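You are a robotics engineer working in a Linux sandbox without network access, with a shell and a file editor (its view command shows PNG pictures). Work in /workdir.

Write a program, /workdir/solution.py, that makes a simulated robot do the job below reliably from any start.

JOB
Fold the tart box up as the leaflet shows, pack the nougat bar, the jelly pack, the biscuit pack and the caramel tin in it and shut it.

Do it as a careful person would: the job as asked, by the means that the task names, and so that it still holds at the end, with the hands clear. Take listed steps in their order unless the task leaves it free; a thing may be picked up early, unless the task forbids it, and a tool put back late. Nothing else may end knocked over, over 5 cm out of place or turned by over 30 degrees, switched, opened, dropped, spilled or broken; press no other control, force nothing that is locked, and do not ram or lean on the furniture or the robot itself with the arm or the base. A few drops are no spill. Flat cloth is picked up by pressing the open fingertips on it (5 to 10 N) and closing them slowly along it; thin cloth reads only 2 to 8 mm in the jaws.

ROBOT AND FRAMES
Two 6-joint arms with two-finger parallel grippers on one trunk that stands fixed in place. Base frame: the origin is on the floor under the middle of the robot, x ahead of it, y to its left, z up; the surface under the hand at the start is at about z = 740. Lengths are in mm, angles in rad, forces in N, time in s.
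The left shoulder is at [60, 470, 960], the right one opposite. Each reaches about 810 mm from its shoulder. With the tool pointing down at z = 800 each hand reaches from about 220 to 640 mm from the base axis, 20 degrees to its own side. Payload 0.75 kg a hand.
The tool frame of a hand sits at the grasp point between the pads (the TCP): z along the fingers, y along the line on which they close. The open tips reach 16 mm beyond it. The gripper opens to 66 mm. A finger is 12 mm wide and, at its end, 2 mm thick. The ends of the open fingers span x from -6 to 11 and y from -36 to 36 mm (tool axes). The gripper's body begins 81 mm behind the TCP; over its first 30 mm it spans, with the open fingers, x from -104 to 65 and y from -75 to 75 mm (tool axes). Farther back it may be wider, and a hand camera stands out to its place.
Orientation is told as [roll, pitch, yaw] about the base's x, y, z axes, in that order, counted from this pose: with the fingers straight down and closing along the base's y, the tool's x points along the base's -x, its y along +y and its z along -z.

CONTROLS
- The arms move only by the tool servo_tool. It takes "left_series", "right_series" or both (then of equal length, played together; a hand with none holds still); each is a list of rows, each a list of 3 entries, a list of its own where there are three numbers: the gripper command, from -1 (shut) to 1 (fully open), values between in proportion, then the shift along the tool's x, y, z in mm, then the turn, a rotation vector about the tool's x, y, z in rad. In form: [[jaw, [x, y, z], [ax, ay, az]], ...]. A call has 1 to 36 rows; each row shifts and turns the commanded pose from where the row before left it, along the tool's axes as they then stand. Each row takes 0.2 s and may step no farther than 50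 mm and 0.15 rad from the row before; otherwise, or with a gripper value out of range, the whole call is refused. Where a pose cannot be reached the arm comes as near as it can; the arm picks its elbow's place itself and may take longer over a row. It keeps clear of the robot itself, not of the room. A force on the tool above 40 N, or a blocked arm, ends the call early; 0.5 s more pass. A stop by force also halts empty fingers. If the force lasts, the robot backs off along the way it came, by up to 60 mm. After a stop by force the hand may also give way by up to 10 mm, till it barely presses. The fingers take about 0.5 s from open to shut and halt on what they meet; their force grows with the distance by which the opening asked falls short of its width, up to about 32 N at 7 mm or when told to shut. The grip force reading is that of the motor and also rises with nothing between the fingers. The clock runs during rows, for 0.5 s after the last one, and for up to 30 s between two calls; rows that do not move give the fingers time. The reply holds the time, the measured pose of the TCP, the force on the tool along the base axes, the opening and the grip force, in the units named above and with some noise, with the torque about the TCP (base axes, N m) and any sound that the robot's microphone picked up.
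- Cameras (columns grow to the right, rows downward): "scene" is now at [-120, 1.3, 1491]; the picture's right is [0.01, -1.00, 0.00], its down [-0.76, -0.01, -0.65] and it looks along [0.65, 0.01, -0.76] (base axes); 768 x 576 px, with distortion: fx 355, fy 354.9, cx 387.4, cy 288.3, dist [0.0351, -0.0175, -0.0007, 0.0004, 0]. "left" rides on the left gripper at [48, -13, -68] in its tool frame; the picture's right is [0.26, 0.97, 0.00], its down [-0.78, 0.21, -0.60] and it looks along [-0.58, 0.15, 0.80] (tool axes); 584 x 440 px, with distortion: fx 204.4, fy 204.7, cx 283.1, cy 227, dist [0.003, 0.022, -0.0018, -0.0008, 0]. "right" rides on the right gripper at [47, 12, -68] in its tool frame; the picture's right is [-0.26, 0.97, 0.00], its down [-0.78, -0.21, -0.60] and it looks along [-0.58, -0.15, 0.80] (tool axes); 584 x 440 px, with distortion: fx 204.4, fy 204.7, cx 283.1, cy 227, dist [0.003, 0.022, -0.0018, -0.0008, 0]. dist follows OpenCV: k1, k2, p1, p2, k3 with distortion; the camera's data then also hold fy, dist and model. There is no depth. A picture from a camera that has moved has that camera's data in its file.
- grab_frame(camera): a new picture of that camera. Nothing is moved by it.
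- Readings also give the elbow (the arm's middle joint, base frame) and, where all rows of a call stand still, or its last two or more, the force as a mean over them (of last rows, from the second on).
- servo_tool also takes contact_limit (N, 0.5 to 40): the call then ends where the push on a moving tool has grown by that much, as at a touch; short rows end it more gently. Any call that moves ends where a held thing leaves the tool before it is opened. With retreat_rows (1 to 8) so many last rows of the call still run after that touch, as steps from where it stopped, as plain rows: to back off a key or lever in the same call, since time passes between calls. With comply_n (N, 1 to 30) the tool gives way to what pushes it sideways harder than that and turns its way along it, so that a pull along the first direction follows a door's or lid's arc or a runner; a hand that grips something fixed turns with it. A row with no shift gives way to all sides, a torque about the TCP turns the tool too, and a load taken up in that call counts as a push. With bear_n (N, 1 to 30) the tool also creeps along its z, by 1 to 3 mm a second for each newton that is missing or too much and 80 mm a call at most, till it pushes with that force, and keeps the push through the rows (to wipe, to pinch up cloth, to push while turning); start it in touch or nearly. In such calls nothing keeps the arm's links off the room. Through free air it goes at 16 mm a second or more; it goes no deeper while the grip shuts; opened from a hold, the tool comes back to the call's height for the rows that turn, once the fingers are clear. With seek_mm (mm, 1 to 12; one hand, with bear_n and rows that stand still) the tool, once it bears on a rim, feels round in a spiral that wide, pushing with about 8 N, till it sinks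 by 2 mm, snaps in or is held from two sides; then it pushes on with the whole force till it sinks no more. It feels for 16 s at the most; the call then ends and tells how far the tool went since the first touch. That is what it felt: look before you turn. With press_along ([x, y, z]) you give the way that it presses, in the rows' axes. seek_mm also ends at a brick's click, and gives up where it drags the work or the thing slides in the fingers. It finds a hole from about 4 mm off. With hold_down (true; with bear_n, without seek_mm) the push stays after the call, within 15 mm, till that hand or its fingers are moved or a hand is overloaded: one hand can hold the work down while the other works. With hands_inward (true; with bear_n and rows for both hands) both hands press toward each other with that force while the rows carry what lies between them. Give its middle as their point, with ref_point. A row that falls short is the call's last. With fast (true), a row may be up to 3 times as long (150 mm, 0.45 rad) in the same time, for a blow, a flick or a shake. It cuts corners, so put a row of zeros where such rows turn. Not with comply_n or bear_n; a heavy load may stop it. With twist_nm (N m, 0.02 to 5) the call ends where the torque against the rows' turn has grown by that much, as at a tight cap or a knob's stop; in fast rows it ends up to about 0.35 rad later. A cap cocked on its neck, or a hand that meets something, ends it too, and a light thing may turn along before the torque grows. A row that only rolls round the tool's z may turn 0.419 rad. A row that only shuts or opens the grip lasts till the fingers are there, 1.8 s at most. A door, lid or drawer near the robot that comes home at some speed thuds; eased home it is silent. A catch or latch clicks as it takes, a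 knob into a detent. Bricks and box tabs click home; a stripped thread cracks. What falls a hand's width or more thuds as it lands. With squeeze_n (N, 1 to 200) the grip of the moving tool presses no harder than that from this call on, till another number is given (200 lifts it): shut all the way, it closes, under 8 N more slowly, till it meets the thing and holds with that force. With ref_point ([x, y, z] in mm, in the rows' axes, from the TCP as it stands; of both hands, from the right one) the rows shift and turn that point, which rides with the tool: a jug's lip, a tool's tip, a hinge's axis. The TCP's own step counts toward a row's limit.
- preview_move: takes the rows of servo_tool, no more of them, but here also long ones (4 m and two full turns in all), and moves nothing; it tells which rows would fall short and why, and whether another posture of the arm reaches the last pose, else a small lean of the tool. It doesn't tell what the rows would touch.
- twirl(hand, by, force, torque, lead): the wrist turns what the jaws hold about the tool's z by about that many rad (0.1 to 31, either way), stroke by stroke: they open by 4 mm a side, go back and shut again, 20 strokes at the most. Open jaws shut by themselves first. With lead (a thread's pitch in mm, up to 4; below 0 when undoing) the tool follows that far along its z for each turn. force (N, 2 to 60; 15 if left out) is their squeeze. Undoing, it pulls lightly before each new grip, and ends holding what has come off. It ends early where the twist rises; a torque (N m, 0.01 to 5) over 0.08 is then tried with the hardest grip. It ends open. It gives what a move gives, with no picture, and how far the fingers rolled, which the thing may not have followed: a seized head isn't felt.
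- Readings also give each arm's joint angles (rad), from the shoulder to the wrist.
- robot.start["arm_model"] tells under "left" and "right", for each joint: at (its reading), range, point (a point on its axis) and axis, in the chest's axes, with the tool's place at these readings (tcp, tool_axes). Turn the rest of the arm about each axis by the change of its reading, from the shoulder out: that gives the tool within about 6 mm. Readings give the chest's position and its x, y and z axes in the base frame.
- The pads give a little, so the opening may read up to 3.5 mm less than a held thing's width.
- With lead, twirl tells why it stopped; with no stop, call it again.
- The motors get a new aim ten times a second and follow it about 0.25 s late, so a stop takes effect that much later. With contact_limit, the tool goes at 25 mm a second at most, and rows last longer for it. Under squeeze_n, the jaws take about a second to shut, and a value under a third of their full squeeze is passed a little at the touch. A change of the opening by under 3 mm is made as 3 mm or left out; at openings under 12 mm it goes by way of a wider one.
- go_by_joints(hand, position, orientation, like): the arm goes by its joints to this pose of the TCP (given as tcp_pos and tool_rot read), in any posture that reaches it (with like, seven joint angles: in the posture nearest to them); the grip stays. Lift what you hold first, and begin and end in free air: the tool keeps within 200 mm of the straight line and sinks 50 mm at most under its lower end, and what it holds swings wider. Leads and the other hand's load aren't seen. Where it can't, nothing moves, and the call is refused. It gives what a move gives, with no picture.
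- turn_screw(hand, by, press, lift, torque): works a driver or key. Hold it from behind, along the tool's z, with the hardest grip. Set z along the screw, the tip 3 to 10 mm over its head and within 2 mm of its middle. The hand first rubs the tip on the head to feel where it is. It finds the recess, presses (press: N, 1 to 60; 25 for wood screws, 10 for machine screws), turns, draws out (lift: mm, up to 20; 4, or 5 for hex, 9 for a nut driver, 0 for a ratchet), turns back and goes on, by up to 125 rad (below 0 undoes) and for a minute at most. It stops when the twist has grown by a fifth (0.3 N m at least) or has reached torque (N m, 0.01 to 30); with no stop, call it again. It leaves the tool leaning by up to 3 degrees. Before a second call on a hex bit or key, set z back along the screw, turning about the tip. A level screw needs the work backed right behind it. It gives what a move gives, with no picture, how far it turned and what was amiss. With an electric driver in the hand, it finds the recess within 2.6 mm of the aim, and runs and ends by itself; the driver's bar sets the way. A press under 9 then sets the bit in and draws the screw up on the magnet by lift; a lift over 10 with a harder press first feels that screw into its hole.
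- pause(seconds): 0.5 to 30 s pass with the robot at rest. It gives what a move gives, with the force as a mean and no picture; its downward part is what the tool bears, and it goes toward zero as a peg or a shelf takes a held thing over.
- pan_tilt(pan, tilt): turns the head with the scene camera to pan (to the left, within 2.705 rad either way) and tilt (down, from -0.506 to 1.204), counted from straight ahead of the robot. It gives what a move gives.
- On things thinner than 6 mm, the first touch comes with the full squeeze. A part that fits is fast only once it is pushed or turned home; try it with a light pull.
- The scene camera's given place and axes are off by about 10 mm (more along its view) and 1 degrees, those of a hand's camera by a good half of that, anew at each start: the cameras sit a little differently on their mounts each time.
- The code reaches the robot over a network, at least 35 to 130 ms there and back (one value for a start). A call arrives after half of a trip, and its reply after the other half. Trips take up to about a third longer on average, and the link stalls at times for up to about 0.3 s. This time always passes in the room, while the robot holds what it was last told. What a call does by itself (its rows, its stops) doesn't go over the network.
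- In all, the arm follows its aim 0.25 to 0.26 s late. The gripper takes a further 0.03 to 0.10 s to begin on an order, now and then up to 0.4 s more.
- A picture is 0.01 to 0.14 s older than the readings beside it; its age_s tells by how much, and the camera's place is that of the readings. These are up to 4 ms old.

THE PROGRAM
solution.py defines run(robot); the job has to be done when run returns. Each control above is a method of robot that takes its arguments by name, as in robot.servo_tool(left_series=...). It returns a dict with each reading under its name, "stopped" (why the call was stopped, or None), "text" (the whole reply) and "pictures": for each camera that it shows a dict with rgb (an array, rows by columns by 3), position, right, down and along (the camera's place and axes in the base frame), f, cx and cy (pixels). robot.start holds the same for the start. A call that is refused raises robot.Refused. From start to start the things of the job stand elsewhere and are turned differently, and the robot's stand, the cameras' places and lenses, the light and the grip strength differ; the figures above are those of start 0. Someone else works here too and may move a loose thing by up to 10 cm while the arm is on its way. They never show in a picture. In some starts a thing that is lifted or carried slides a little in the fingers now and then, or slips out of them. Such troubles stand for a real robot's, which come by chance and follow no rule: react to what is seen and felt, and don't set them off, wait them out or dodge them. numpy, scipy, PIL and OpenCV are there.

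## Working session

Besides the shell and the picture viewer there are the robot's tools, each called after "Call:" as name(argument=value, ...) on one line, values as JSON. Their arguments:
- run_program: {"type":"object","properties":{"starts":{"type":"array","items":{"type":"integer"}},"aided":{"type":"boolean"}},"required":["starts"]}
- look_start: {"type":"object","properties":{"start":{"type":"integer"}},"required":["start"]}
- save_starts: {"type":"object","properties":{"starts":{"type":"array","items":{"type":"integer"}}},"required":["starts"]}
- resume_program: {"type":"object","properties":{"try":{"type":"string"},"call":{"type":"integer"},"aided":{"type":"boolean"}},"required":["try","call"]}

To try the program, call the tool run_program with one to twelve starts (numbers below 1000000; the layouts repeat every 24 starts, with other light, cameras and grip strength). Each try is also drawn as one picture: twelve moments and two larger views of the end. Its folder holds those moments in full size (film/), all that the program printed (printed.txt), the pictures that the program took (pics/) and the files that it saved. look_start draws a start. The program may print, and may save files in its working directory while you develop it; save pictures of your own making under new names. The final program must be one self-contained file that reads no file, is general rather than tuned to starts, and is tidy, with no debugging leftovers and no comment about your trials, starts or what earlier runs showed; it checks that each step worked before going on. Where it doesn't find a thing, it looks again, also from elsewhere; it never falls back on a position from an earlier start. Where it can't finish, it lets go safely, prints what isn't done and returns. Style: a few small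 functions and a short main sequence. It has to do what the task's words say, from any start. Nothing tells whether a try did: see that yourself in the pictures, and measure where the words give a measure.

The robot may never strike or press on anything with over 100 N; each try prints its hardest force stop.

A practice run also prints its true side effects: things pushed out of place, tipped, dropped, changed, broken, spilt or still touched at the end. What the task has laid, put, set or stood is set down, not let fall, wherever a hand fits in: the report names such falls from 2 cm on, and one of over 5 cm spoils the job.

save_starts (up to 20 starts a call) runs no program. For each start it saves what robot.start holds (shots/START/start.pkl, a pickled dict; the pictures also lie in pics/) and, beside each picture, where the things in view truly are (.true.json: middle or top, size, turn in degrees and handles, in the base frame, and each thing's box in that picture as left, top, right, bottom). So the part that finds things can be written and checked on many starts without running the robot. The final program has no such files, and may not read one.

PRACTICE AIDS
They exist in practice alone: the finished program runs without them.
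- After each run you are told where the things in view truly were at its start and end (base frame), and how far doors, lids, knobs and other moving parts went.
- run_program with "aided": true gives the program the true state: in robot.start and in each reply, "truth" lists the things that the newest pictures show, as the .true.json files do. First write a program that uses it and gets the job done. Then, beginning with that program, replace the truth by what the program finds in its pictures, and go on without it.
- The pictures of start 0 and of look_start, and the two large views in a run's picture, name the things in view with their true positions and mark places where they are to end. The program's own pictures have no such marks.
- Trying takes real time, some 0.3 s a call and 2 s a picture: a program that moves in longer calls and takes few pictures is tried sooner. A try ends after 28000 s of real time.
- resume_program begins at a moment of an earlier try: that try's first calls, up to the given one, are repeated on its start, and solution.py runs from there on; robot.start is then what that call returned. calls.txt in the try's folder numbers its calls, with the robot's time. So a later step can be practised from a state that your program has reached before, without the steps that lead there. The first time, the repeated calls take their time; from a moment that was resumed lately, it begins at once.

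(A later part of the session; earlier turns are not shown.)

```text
start 232: the program ran to its end; ended at 1785 s after 804 calls; force stops 6, the hardest at 54 N; side effects: none; picture: runs/153_start232/film.png
truly, at the start (base frame, mm): tart box middle [389.0, 23.0, 741.0], turned 153.0 degrees; nougat bar middle [311.0, 297.0, 749.0], turned -179.0 degrees; tart box inside top [388.0, 21.0, 743.0], turned 153.0 degrees; jelly pack middle [449.0, 378.0, 749.0], turned 36.0 degrees; biscuit pack middle [497.0, -487.0, 749.0], turned 60.0 degrees; caramel tin middle [501.0, -366.0, 749.0], turned -164.0 degrees; tart box left lid wing middle [374.0, -231.0, 741.0], turned to 0.0 degrees (shut 90.0, open 0.0); tart box right front ear middle [342.0, 178.0, 741.0], turned to -0.0 degrees (shut 90.0, open 0.0); tart box lid middle [285.0, -182.0, 741.0], turned to 0.0 degrees (shut 90.0, open 0.0); tart box right side middle [289.0, 74.0, 741.0], turned to 0.0 degrees (shut 90.0, open 0.0); tart box left back ear middle [436.0, -132.0, 741.0], turned to 0.0 degrees (shut 90.0, open 0.0); tart box back wall middle [336.0, -82.0, 741.0], turned to -0.0 degrees (shut 90.0, open 0.0); tart box front wall middle [442.0, 127.0, 741.0], turned to -0.0 degrees (shut 90.0, open 0.0); tart box wall top middle [455.0, 153.0, 741.0], turned to -0.0 degrees (shut 90.0, open 0.0); tart box lid flap middle [236.0, -277.0, 741.0], turned to 0.0 degrees (shut 90.0, open 0.0); tart box inner wall middle [468.0, 179.0, 741.0], turned to -0.0 degrees (shut 90.0, open 0.0)
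truly, at the end (base frame, mm): tart box middle [441.0, 77.0, 741.0], turned 174.0 degrees; nougat bar middle [370.0, 458.0, 749.0], turned -155.0 degrees; tart box inside top [441.0, 75.0, 743.0], turned 174.0 degrees; jelly pack middle [462.0, 390.0, 749.0], turned 31.0 degrees; biscuit pack middle [497.0, -487.0, 749.0], turned 60.0 degrees; caramel tin middle [360.0, -478.0, 749.0], turned -178.0 degrees; tart box lid flap middle [406.0, -258.0, 747.0], turned to 0.4 degrees (shut 90.0, open 0.0); tart box wall top middle [454.0, 199.0, 785.0], turned to 34.8 degrees (shut 90.0, open 0.0); tart box right front ear middle [393.0, 172.0, 767.0], turned to 86.7 degrees (shut 90.0, open 0.0); tart box inner wall middle [451.0, 176.0, 799.0], turned to 69.0 degrees (shut 90.0, open 0.0); tart box front wall middle [452.0, 183.0, 762.0], turned to 52.2 degrees (shut 90.0, open 0.0); tart box right lid wing middle [315.0, -144.0, 745.0], turned to 0.1 degrees (shut 90.0, open 0.0); tart box lid middle [417.0, -151.0, 745.0], turned to -1.2 degrees (shut 90.0, open 0.0)
truly, parts that move: tart box left lid wing turns from 90 (shut) to 0 (open) degrees: 0 at the start, 0 to 0.2 on the way, 0.1 at the end; tart box right front ear turns from 90 (shut) to 0 (open) degrees: -0 at the start, -37.6 to 145 on the way, 86.7 at the end; tart box lid turns from 90 (shut) to 0 (open) degrees: 0 at the start, -1.2 to 0.2 on the way, -1.2 at the end; tart box right side turns from 90 (shut) to 0 (open) degrees: 0 at the start, 0 to 149.1 on the way, 89.1 at the end; tart box left back ear turns from 90 (shut) to 0 (open) degrees: 0 at the start, -73.6 to 156.2 on the way, 80.4 at the end; tart box back wall turns from 90 (shut) to 0 (open) degrees: -0 at the start, -0 to 20 on the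 way, 2.2 at the end; tart box front wall turns from 90 (shut) to 0 (open) degrees: -0 at the start, -0.1 to 90.5 on the way, 52.2 at the end; tart box wall top turns from 90 (shut) to 0 (open) degrees: -0 at the start, -0 to 83 on the way, 34.8 at the end
While trying to raise the near side: stopped in row 5 (left hand): the force on the tool passed its limit at 40 N (the readings are from after the stop); the commanded pose is now the measured one.
While trying to roll the front wall over: stopped in row 7 (right hand): the force on the tool passed its limit at 40 N (the readings are from after the stop); the commanded pose is now the measured one.
While trying to roll the front wall: 10 tries to roll the front wall over were not enough.
While trying to roll the front wall over: stopped in row 7 (right hand): the force on the tool passed its limit at 40 N (the readings are from after the stop); the commanded pose is now the measured one.
While trying to roll the front wall over: stopped in row 7 (right hand): the force on the tool passed its limit at 40 N (the readings are from after the stop); the commanded pose is now the measured one.
While trying to roll the front wall over: stopped in row 9 (left hand): the force on the tool passed its limit at 54 N (the readings are from after the stop); the commanded pose is now the measured one.
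While trying to roll the front wall over: stopped in row 7 (right hand): the force on the tool passed its limit at 40 N (the readings are from after the stop); the commanded pose is now the measured one.
While trying to roll the front wall: 10 tries to roll the front wall over were not enough.
Stopped. Not done: roll the front wall, square the back ears, fold the wings and the flap up, pack the things, shut the lid

start 234: the program ran to its end; ended at 1427 s after 678 calls; force stops 0; side effects: none; picture: runs/153_start234/film.png
truly, at the start (base frame, mm): tart box middle [426.0, 71.0, 741.0], turned 166.0 degrees; nougat bar middle [325.0, 316.0, 749.0], turned 51.0 degrees; tart box inside top [426.0, 69.0, 743.0], turned 166.0 degrees; jelly pack middle [565.0, 393.0, 749.0], turned 167.0 degrees; biscuit pack middle [725.0, -263.0, 749.0], turned 156.0 degrees; caramel tin middle [425.0, -392.0, 749.0], turned 75.0 degrees; tart box right front ear middle [347.0, 213.0, 741.0], turned to -0.0 degrees (shut 90.0, open 0.0); tart box front wall middle [455.0, 185.0, 741.0], turned to -0.0 degrees (shut 90.0, open 0.0); tart box wall top middle [462.0, 213.0, 741.0], turned to -0.0 degrees (shut 90.0, open 0.0); tart box right side middle [317.0, 99.0, 741.0], turned to 0.0 degrees (shut 90.0, open 0.0); tart box inner wall middle [470.0, 240.0, 741.0], turned to -0.0 degrees (shut 90.0, open 0.0); tart box right lid wing middle [270.0, -129.0, 741.0], turned to 0.0 degrees (shut 90.0, open 0.0); tart box left front ear middle [564.0, 157.0, 741.0], turned to -0.0 degrees (shut 90.0, open 0.0); tart box right back ear middle [289.0, -14.0, 741.0], turned to 0.0 degrees (shut 90.0, open 0.0); tart box left side middle [535.0, 43.0, 741.0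], turned to 0.0 degrees (shut 90.0, open 0.0); tart box lid middle [369.0, -151.0, 741.0], turned to 0.0 degrees (shut 90.0, open 0.0)
truly, at the end (base frame, mm): tart box wall top middle [423.0, 166.0, 793.0], turned to 86.6 degrees (shut 90.0, open 0.0); tart box front wall middle [423.0, 169.0, 767.0], turned to 89.5 degrees (shut 90.0, open 0.0); tart box inner wall middle [422.0, 162.0, 768.0], turned to 92.6 degrees (shut 90.0, open 0.0); tart box lid flap middle [422.0, 157.0, 765.0], turned to 85.4 degrees (shut 90.0, open 0.0)
truly, parts that move: tart box right front ear turns from 90 (shut) to 0 (open) degrees: -0 at the start, -28.8 to 147.2 on the way, 89.6 at the end; tart box front wall turns from 90 (shut) to 0 (open) degrees: -0 at the start, -0.1 to 90.5 on the way, 89.5 at the end; tart box wall top turns from 90 (shut) to 0 (open) degrees: -0 at the start, -0 to 97.2 on the way, 86.6 at the end; tart box right side turns from 90 (shut) to 0 (open) degrees: 0 at the start, 0 to 147 on the way, 89.6 at the end; tart box inner wall turns from 90 (shut) to 0 (open) degrees: -0 at the start, -0 to 109.8 on the way, 92.6 at the end; tart box right lid wing turns from 90 (shut) to 0 (open) degrees: 0 at the start, 0 to 154.7 on the way, 91.4 at the end; tart box left front ear turns from 90 (shut) to 0 (open) degrees: -0 at the start, -74.5 to 153.5 on the way, 89.6 at the end; tart box right back ear turns from 90 (shut) to 0 (open) degrees: 0 at the start, -28.7 to 151.6 on the way, 89.5 at the end
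The box is folded, packed and shut.

start 236: the program ran to its end; ended at 1332 s after 616 calls; force stops 0; side effects: none; picture: runs/153_start236/film.png
truly, at the start (base frame, mm): tart box middle [360.0, 37.0, 741.0], turned -157.0 degrees; nougat bar middle [408.0, 453.0, 749.0], turned -163.0 degrees; tart box inside top [361.0, 35.0, 743.0], turned -157.0 degrees; jelly pack middle [594.0, 347.0, 749.0], turned 95.0 degrees; biscuit pack middle [686.0, -253.0, 749.0], turned -45.0 degrees; caramel tin middle [451.0, -390.0, 749.0], turned 131.0 degrees; tart box back wall middle [407.0, -71.0, 741.0], turned to -0.0 degrees (shut 90.0, open 0.0); tart box left front ear middle [416.0, 189.0, 741.0], turned to -0.0 degrees (shut 90.0, open 0.0); tart box front wall middle [314.0, 144.0, 741.0], turned to -0.0 degrees (shut 90.0, open 0.0); tart box lid middle [452.0, -174.0, 741.0], turned to 0.0 degrees (shut 90.0, open 0.0); tart box wall top middle [302.0, 171.0, 741.0], turned to -0.0 degrees (shut 90.0, open 0.0); tart box right back ear middle [304.0, -115.0, 741.0], turned to 0.0 degrees (shut 90.0, open 0.0); tart box inner wall middle [291.0, 197.0, 741.0], turned to 0.0 degrees (shut 90.0, open 0.0); tart box right lid wing middle [360.0, -217.0, 741.0], turned to 0.0 degrees (shut 90.0, open 0.0); tart box left side middle [463.0, 81.0, 741.0], turned to 0.0 degrees (shut 90.0, open 0.0); tart box left back ear middle [510.0, -26.0, 741.0], turned to 0.0 degrees (shut 90.0, open 0.0)
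truly, at the end (base frame, mm): tart box wall top middle [400.0, 164.0, 792.0], turned to 93.8 degrees (shut 90.0, open 0.0); tart box front wall middle [400.0, 167.0, 767.0], turned to 89.5 degrees (shut 90.0, open 0.0); tart box inner wall middle [400.0, 160.0, 767.0], turned to 85.4 degrees (shut 90.0, open 0.0); tart box lid flap middle [401.0, 155.0, 766.0], turned to 85.5 degrees (shut 90.0, open 0.0)
truly, parts that move: tart box back wall turns from 90 (shut) to 0 (open) degrees: -0 at the start, -0 to 90.7 on the way, 87.5 at the end; tart box left front ear turns from 90 (shut) to 0 (open) degrees: -0 at the start, -74.8 to 158.1 on the way, 89.6 at the end; tart box front wall turns from 90 (shut) to 0 (open) degrees: -0 at the start, -0.1 to 90.6 on the way, 89.5 at the end; tart box lid turns from 90 (shut) to 0 (open) degrees: 0 at the start, -1.1 to 94.3 on the way, 94.2 at the end; tart box wall top turns from 90 (shut) to 0 (open) degrees: -0 at the start, -0 to 96.9 on the way, 93.8 at the end; tart box right back ear turns from 90 (shut) to 0 (open) degrees: 0 at the start, -46.4 to 166.2 on the way, 90 at the end; tart box inner wall turns from 90 (shut) to 0 (open) degrees: 0 at the start, 0 to 109.1 on the way, 85.4 at the end; tart box right lid wing turns from 90 (shut) to 0 (open) degrees: 0 at the start, 0 to 154.3 on the way, 91.8 at the end
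The box is folded, packed and shut.

start 237: the program ran to its end; ended at 1254 s after 600 calls; force stops 0; side effects: none; picture: runs/153_start237/film.png
truly, at the start (base frame, mm): tart box middle [459.0, 6.0, 741.0], turned -170.0 degrees; nougat bar middle [436.0, 375.0, 749.0], turned -77.0 degrees; tart box inside top [459.0, 4.0, 743.0], turned -170.0 degrees; jelly pack middle [598.0, 345.0, 749.0], turned -168.0 degrees; biscuit pack middle [491.0, -494.0, 749.0], turned -168.0 degrees; caramel tin middle [323.0, -387.0, 749.0], turned 152.0 degrees; tart box right back ear middle [368.0, -128.0, 741.0], turned to 0.0 degrees (shut 90.0, open 0.0); tart box right front ear middle [328.0, 102.0, 741.0], turned to -0.0 degrees (shut 90.0, open 0.0); tart box right lid wing middle [398.0, -241.0, 741.0], turned to 0.0 degrees (shut 90.0, open 0.0); tart box right side middle [348.0, -13.0, 741.0], turned to 0.0 degrees (shut 90.0, open 0.0); tart box back wall middle [479.0, -110.0, 741.0], turned to -0.0 degrees (shut 90.0, open 0.0); tart box lid middle [498.0, -220.0, 741.0], turned to 0.0 degrees (shut 90.0, open 0.0); tart box front wall middle [439.0, 121.0, 741.0], turned to -0.0 degrees (shut 90.0, open 0.0); tart box wall top middle [434.0, 150.0, 741.0], turned to -0.0 degrees (shut 90.0, open 0.0); tart box inner wall middle [429.0, 178.0, 741.0], turned to 0.0 degrees (shut 90.0, open 0.0); tart box lid flap middle [516.0, -326.0, 741.0], turned to 0.0 degrees (shut 90.0, open 0.0)
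truly, at the end (base frame, mm): tart box wall top middle [406.0, 180.0, 793.0], turned to 88.4 degrees (shut 90.0, open 0.0); tart box front wall middle [406.0, 183.0, 767.0], turned to 89.4 degrees (shut 90.0, open 0.0); tart box inner wall middle [406.0, 176.0, 768.0], turned to 90.8 degrees (shut 90.0, open 0.0); tart box lid flap middle [406.0, 172.0, 765.0], turned to 86.0 degrees (shut 90.0, open 0.0)
truly, parts that move: tart box right back ear turns from 90 (shut) to 0 (open) degrees: 0 at the start, -43.5 to 165.3 on the way, 94.9 at the end; tart box right front ear turns from 90 (shut) to 0 (open) degrees: -0 at the start, -43.6 to 145.2 on the way, 89.6 at the end; tart box right lid wing turns from 90 (shut) to 0 (open) degrees: 0 at the start, 0 to 152.8 on the way, 91 at the end; tart box right side turns from 90 (shut) to 0 (open) degrees: 0 at the start, 0 to 150.5 on the way, 89.8 at the end; tart box back wall turns from 90 (shut) to 0 (open) degrees: -0 at the start, -0 to 90.6 on the way, 88.2 at the end; tart box lid turns from 90 (shut) to 0 (open) degrees: 0 at the start, -1.4 to 93.9 on the way, 93.9 at the end; tart box front wall turns from 90 (shut) to 0 (open) degrees: -0 at the start, -0.1 to 90.5 on the way, 89.4 at the end; tart box wall top turns from 90 (shut) to 0 (open) degrees: -0 at the start, -0 to 96.9 on the way, 88.4 at the end
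The box is folded, packed and shut.

start 238: the program ran to its end; ended at 1363 s after 661 calls; force stops 1, the hardest at 40 N; side effects: none; picture: runs/153_start238/film.png
truly, at the start (base frame, mm): tart box middle [443.0, 106.0, 741.0], turned 155.0 degrees; nougat bar middle [430.0, 373.0, 749.0], turned 167.0 degrees; tart box inside top [442.0, 104.0, 743.0], turned 155.0 degrees; jelly pack middle [609.0, 369.0, 749.0], turned -142.0 degrees; biscuit pack middle [474.0, -460.0, 749.0], turned 1.0 degrees; caramel tin middle [524.0, -278.0, 749.0], turned -152.0 degrees; tart box right side middle [341.0, 153.0, 741.0], turned to 0.0 degrees (shut 90.0, open 0.0); tart box right lid wing middle [252.0, -62.0, 741.0], turned to 0.0 degrees (shut 90.0, open 0.0); tart box lid middle [346.0, -102.0, 741.0], turned to 0.0 degrees (shut 90.0, open 0.0); tart box lid flap middle [301.0, -199.0, 741.0], turned to 0.0 degrees (shut 90.0, open 0.0); tart box right front ear middle [391.0, 260.0, 741.0], turned to -0.0 degrees (shut 90.0, open 0.0); tart box right back ear middle [292.0, 47.0, 741.0], turned to 0.0 degrees (shut 90.0, open 0.0); tart box back wall middle [393.0, 0.0, 741.0], turned to -0.0 degrees (shut 90.0, open 0.0); tart box front wall middle [492.0, 212.0, 741.0], turned to -0.0 degrees (shut 90.0, open 0.0); tart box left lid wing middle [437.0, -148.0, 741.0], turned to 0.0 degrees (shut 90.0, open 0.0); tart box wall top middle [504.0, 239.0, 741.0], turned to -0.0 degrees (shut 90.0, open 0.0)
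truly, at the end (base frame, mm): tart box wall top middle [417.0, 174.0, 793.0], turned to 87.9 degrees (shut 90.0, open 0.0); tart box front wall middle [418.0, 178.0, 767.0], turned to 89.4 degrees (shut 90.0, open 0.0); tart box inner wall middle [417.0, 170.0, 768.0], turned to 91.3 degrees (shut 90.0, open 0.0); tart box lid flap middle [417.0, 166.0, 765.0], turned to 85.3 degrees (shut 90.0, open 0.0)
truly, parts that move: tart box right side turns from 90 (shut) to 0 (open) degrees: 0 at the start, 0 to 151 on the way, 89.6 at the end; tart box right lid wing turns from 90 (shut) to 0 (open) degrees: 0 at the start, 0 to 153.1 on the way, 90.4 at the end; tart box lid turns from 90 (shut) to 0 (open) degrees: 0 at the start, -1.4 to 94.4 on the way, 94.4 at the end; tart box lid flap turns from 90 (shut) to 0 (open) degrees: 0 at the start, 0 to 134.2 on the way, 85.3 at the end; tart box right front ear turns from 90 (shut) to 0 (open) degrees: -0 at the start, -45.4 to 148.1 on the way, 89.6 at the end; tart box right back ear turns from 90 (shut) to 0 (open) degrees: 0 at the start, -45.3 to 164.4 on the way, 89.7 at the end; tart box back wall turns from 90 (shut) to 0 (open) degrees: -0 at the start, -0 to 90.6 on the way, 87.5 at the end; tart box front wall turns from 90 (shut) to 0 (open) degrees: -0 at the start, -0.1 to 90.5 on the way, 89.4 at the end
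While trying to raise the near side: stopped in row 3 (left hand): the force on the tool passed its limit at 40 N (the readings are from after the stop); the commanded pose is now the measured one.
The box is folded, packed and shut.
```

```bash
cd /workdir; for d in runs/153_*; do echo "$d: $(cut -c1-150 $d/printed.txt | tr '\n' '|')"; done
```

```text
runs/153_start218: While trying to raise the near side: stopped in row 3 (left hand): the force on the tool passed its limit at 43 N (the readings are from after the sto|The box is folded, packed and shut.|
runs/153_start220: The box is folded, packed and shut.|
runs/153_start223: The box is folded, packed and shut.|
runs/153_start224: While trying to roll the front wall over: stopped in row 6 (right hand): the force on the tool passed its limit at 40 N (the readings are from after t|While trying to raise the flap: stopped in row 1 (right hand): the force on the tool passed its limit at 40 N (the readings are from after the stop); |While trying to shut the lid: 3 tries to tuck the flap in were not enough.|While trying to shut the lid: the lid's wings would jam on the back ears.|While trying to shut the lid: 2 tries to shut the lid were not enough.|While trying to shut the lid: the lid's wings would jam on the back ears.|While trying to shut the lid: the lid's wings would jam on the back ears.|While trying to shut the lid: 2 tries to shut the lid were not enough.|Stopped. Not done: shut the lid|
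runs/153_start227: The box is folded, packed and shut.|
runs/153_start228: The box is folded, packed and shut.|
runs/153_start230: While trying to make room: stopped in row 2 (left hand): the force on the tool passed its limit at 40 N (the readings are from after the stop); the co|While trying to fold the far back ear in: stopped in row 16 (left hand): the force on the tool passed its limit at 40 N (the readings are from after t|While trying to shut the lid: the right hand cannot reach [436.  80. 839.].|While trying to shut the lid: the right hand cannot reach [435.  82. 839.].|While trying to shut the lid: 2 tries to shut the lid were not enough.|While trying to shut the lid: the right hand cannot reach [435.  81. 839.].|While trying to shut the lid: the right hand cannot reach [433.  80. 839.].|While trying to shut the lid: 2 tries to shut the lid were not enough.|Stopped. Not done: shut the lid|
runs/153_start232: While trying to raise the near side: stopped in row 5 (left hand): the force on the tool passed its limit at 40 N (the readings are from after the sto|While trying to roll the front wall over: stopped in row 7 (right hand): the force on the tool passed its limit at 40 N (the readings are from after t|While trying to roll the front wall: 10 tries to roll the front wall over were not enough.|While trying to roll the front wall over: stopped in row 7 (right hand): the force on the tool passed its limit at 40 N (the readings are from after t|While trying to roll the front wall over: stopped in row 7 (right hand): the force on the tool passed its limit at 40 N (the readings are from after t|While trying to roll the front wall over: stopped in row 9 (left hand): the force on the tool passed its limit at 54 N (the readings are from after th|While trying to roll the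 front wall over: stopped in row 7 (right hand): the force on the tool passed its limit at 40 N (the readings are from after t|While trying to roll the front wall: 10 tries to roll the front wall over were not enough.|Stopped. Not done: roll the front wall, square the back ears, fold the wings and the flap up, pack the things, shut the lid|
runs/153_start234: The box is folded, packed and shut.|
runs/153_start236: The box is folded, packed and shut.|
runs/153_start237: The box is folded, packed and shut.|
runs/153_start238: While trying to raise the near side: stopped in row 3 (left hand): the force on the tool passed its limit at 40 N (the readings are from after the sto|The box is folded, packed and shut.|
```

```bash
cd /workdir; for s in 224 230 232; do ls runs/153_start$s/film | tr '\n' ' '; echo; ls runs/153_start$s/pics | grep png | wc -l; done
```

```text
00_0s.png 01_246s.png 02_540s.png 03_817s.png 04_953s.png 05_1113s.png 06_1224s.png 07_1276s.png 08_1376s.png 09_1487s.png 10_1544s.png 11_1590s.png 
215
00_0s.png 01_193s.png 02_474s.png 03_674s.png 04_902s.png 05_1023s.png 06_1191s.png 07_1272s.png 08_1361s.png 09_1418s.png 10_1475s.png 11_1527s.png 
197
00_0s.png 01_192s.png 02_497s.png 03_739s.png 04_992s.png 05_1133s.png 06_1297s.png 07_1444s.png 08_1541s.png 09_1618s.png 10_1713s.png 11_1785s.png 
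200
```

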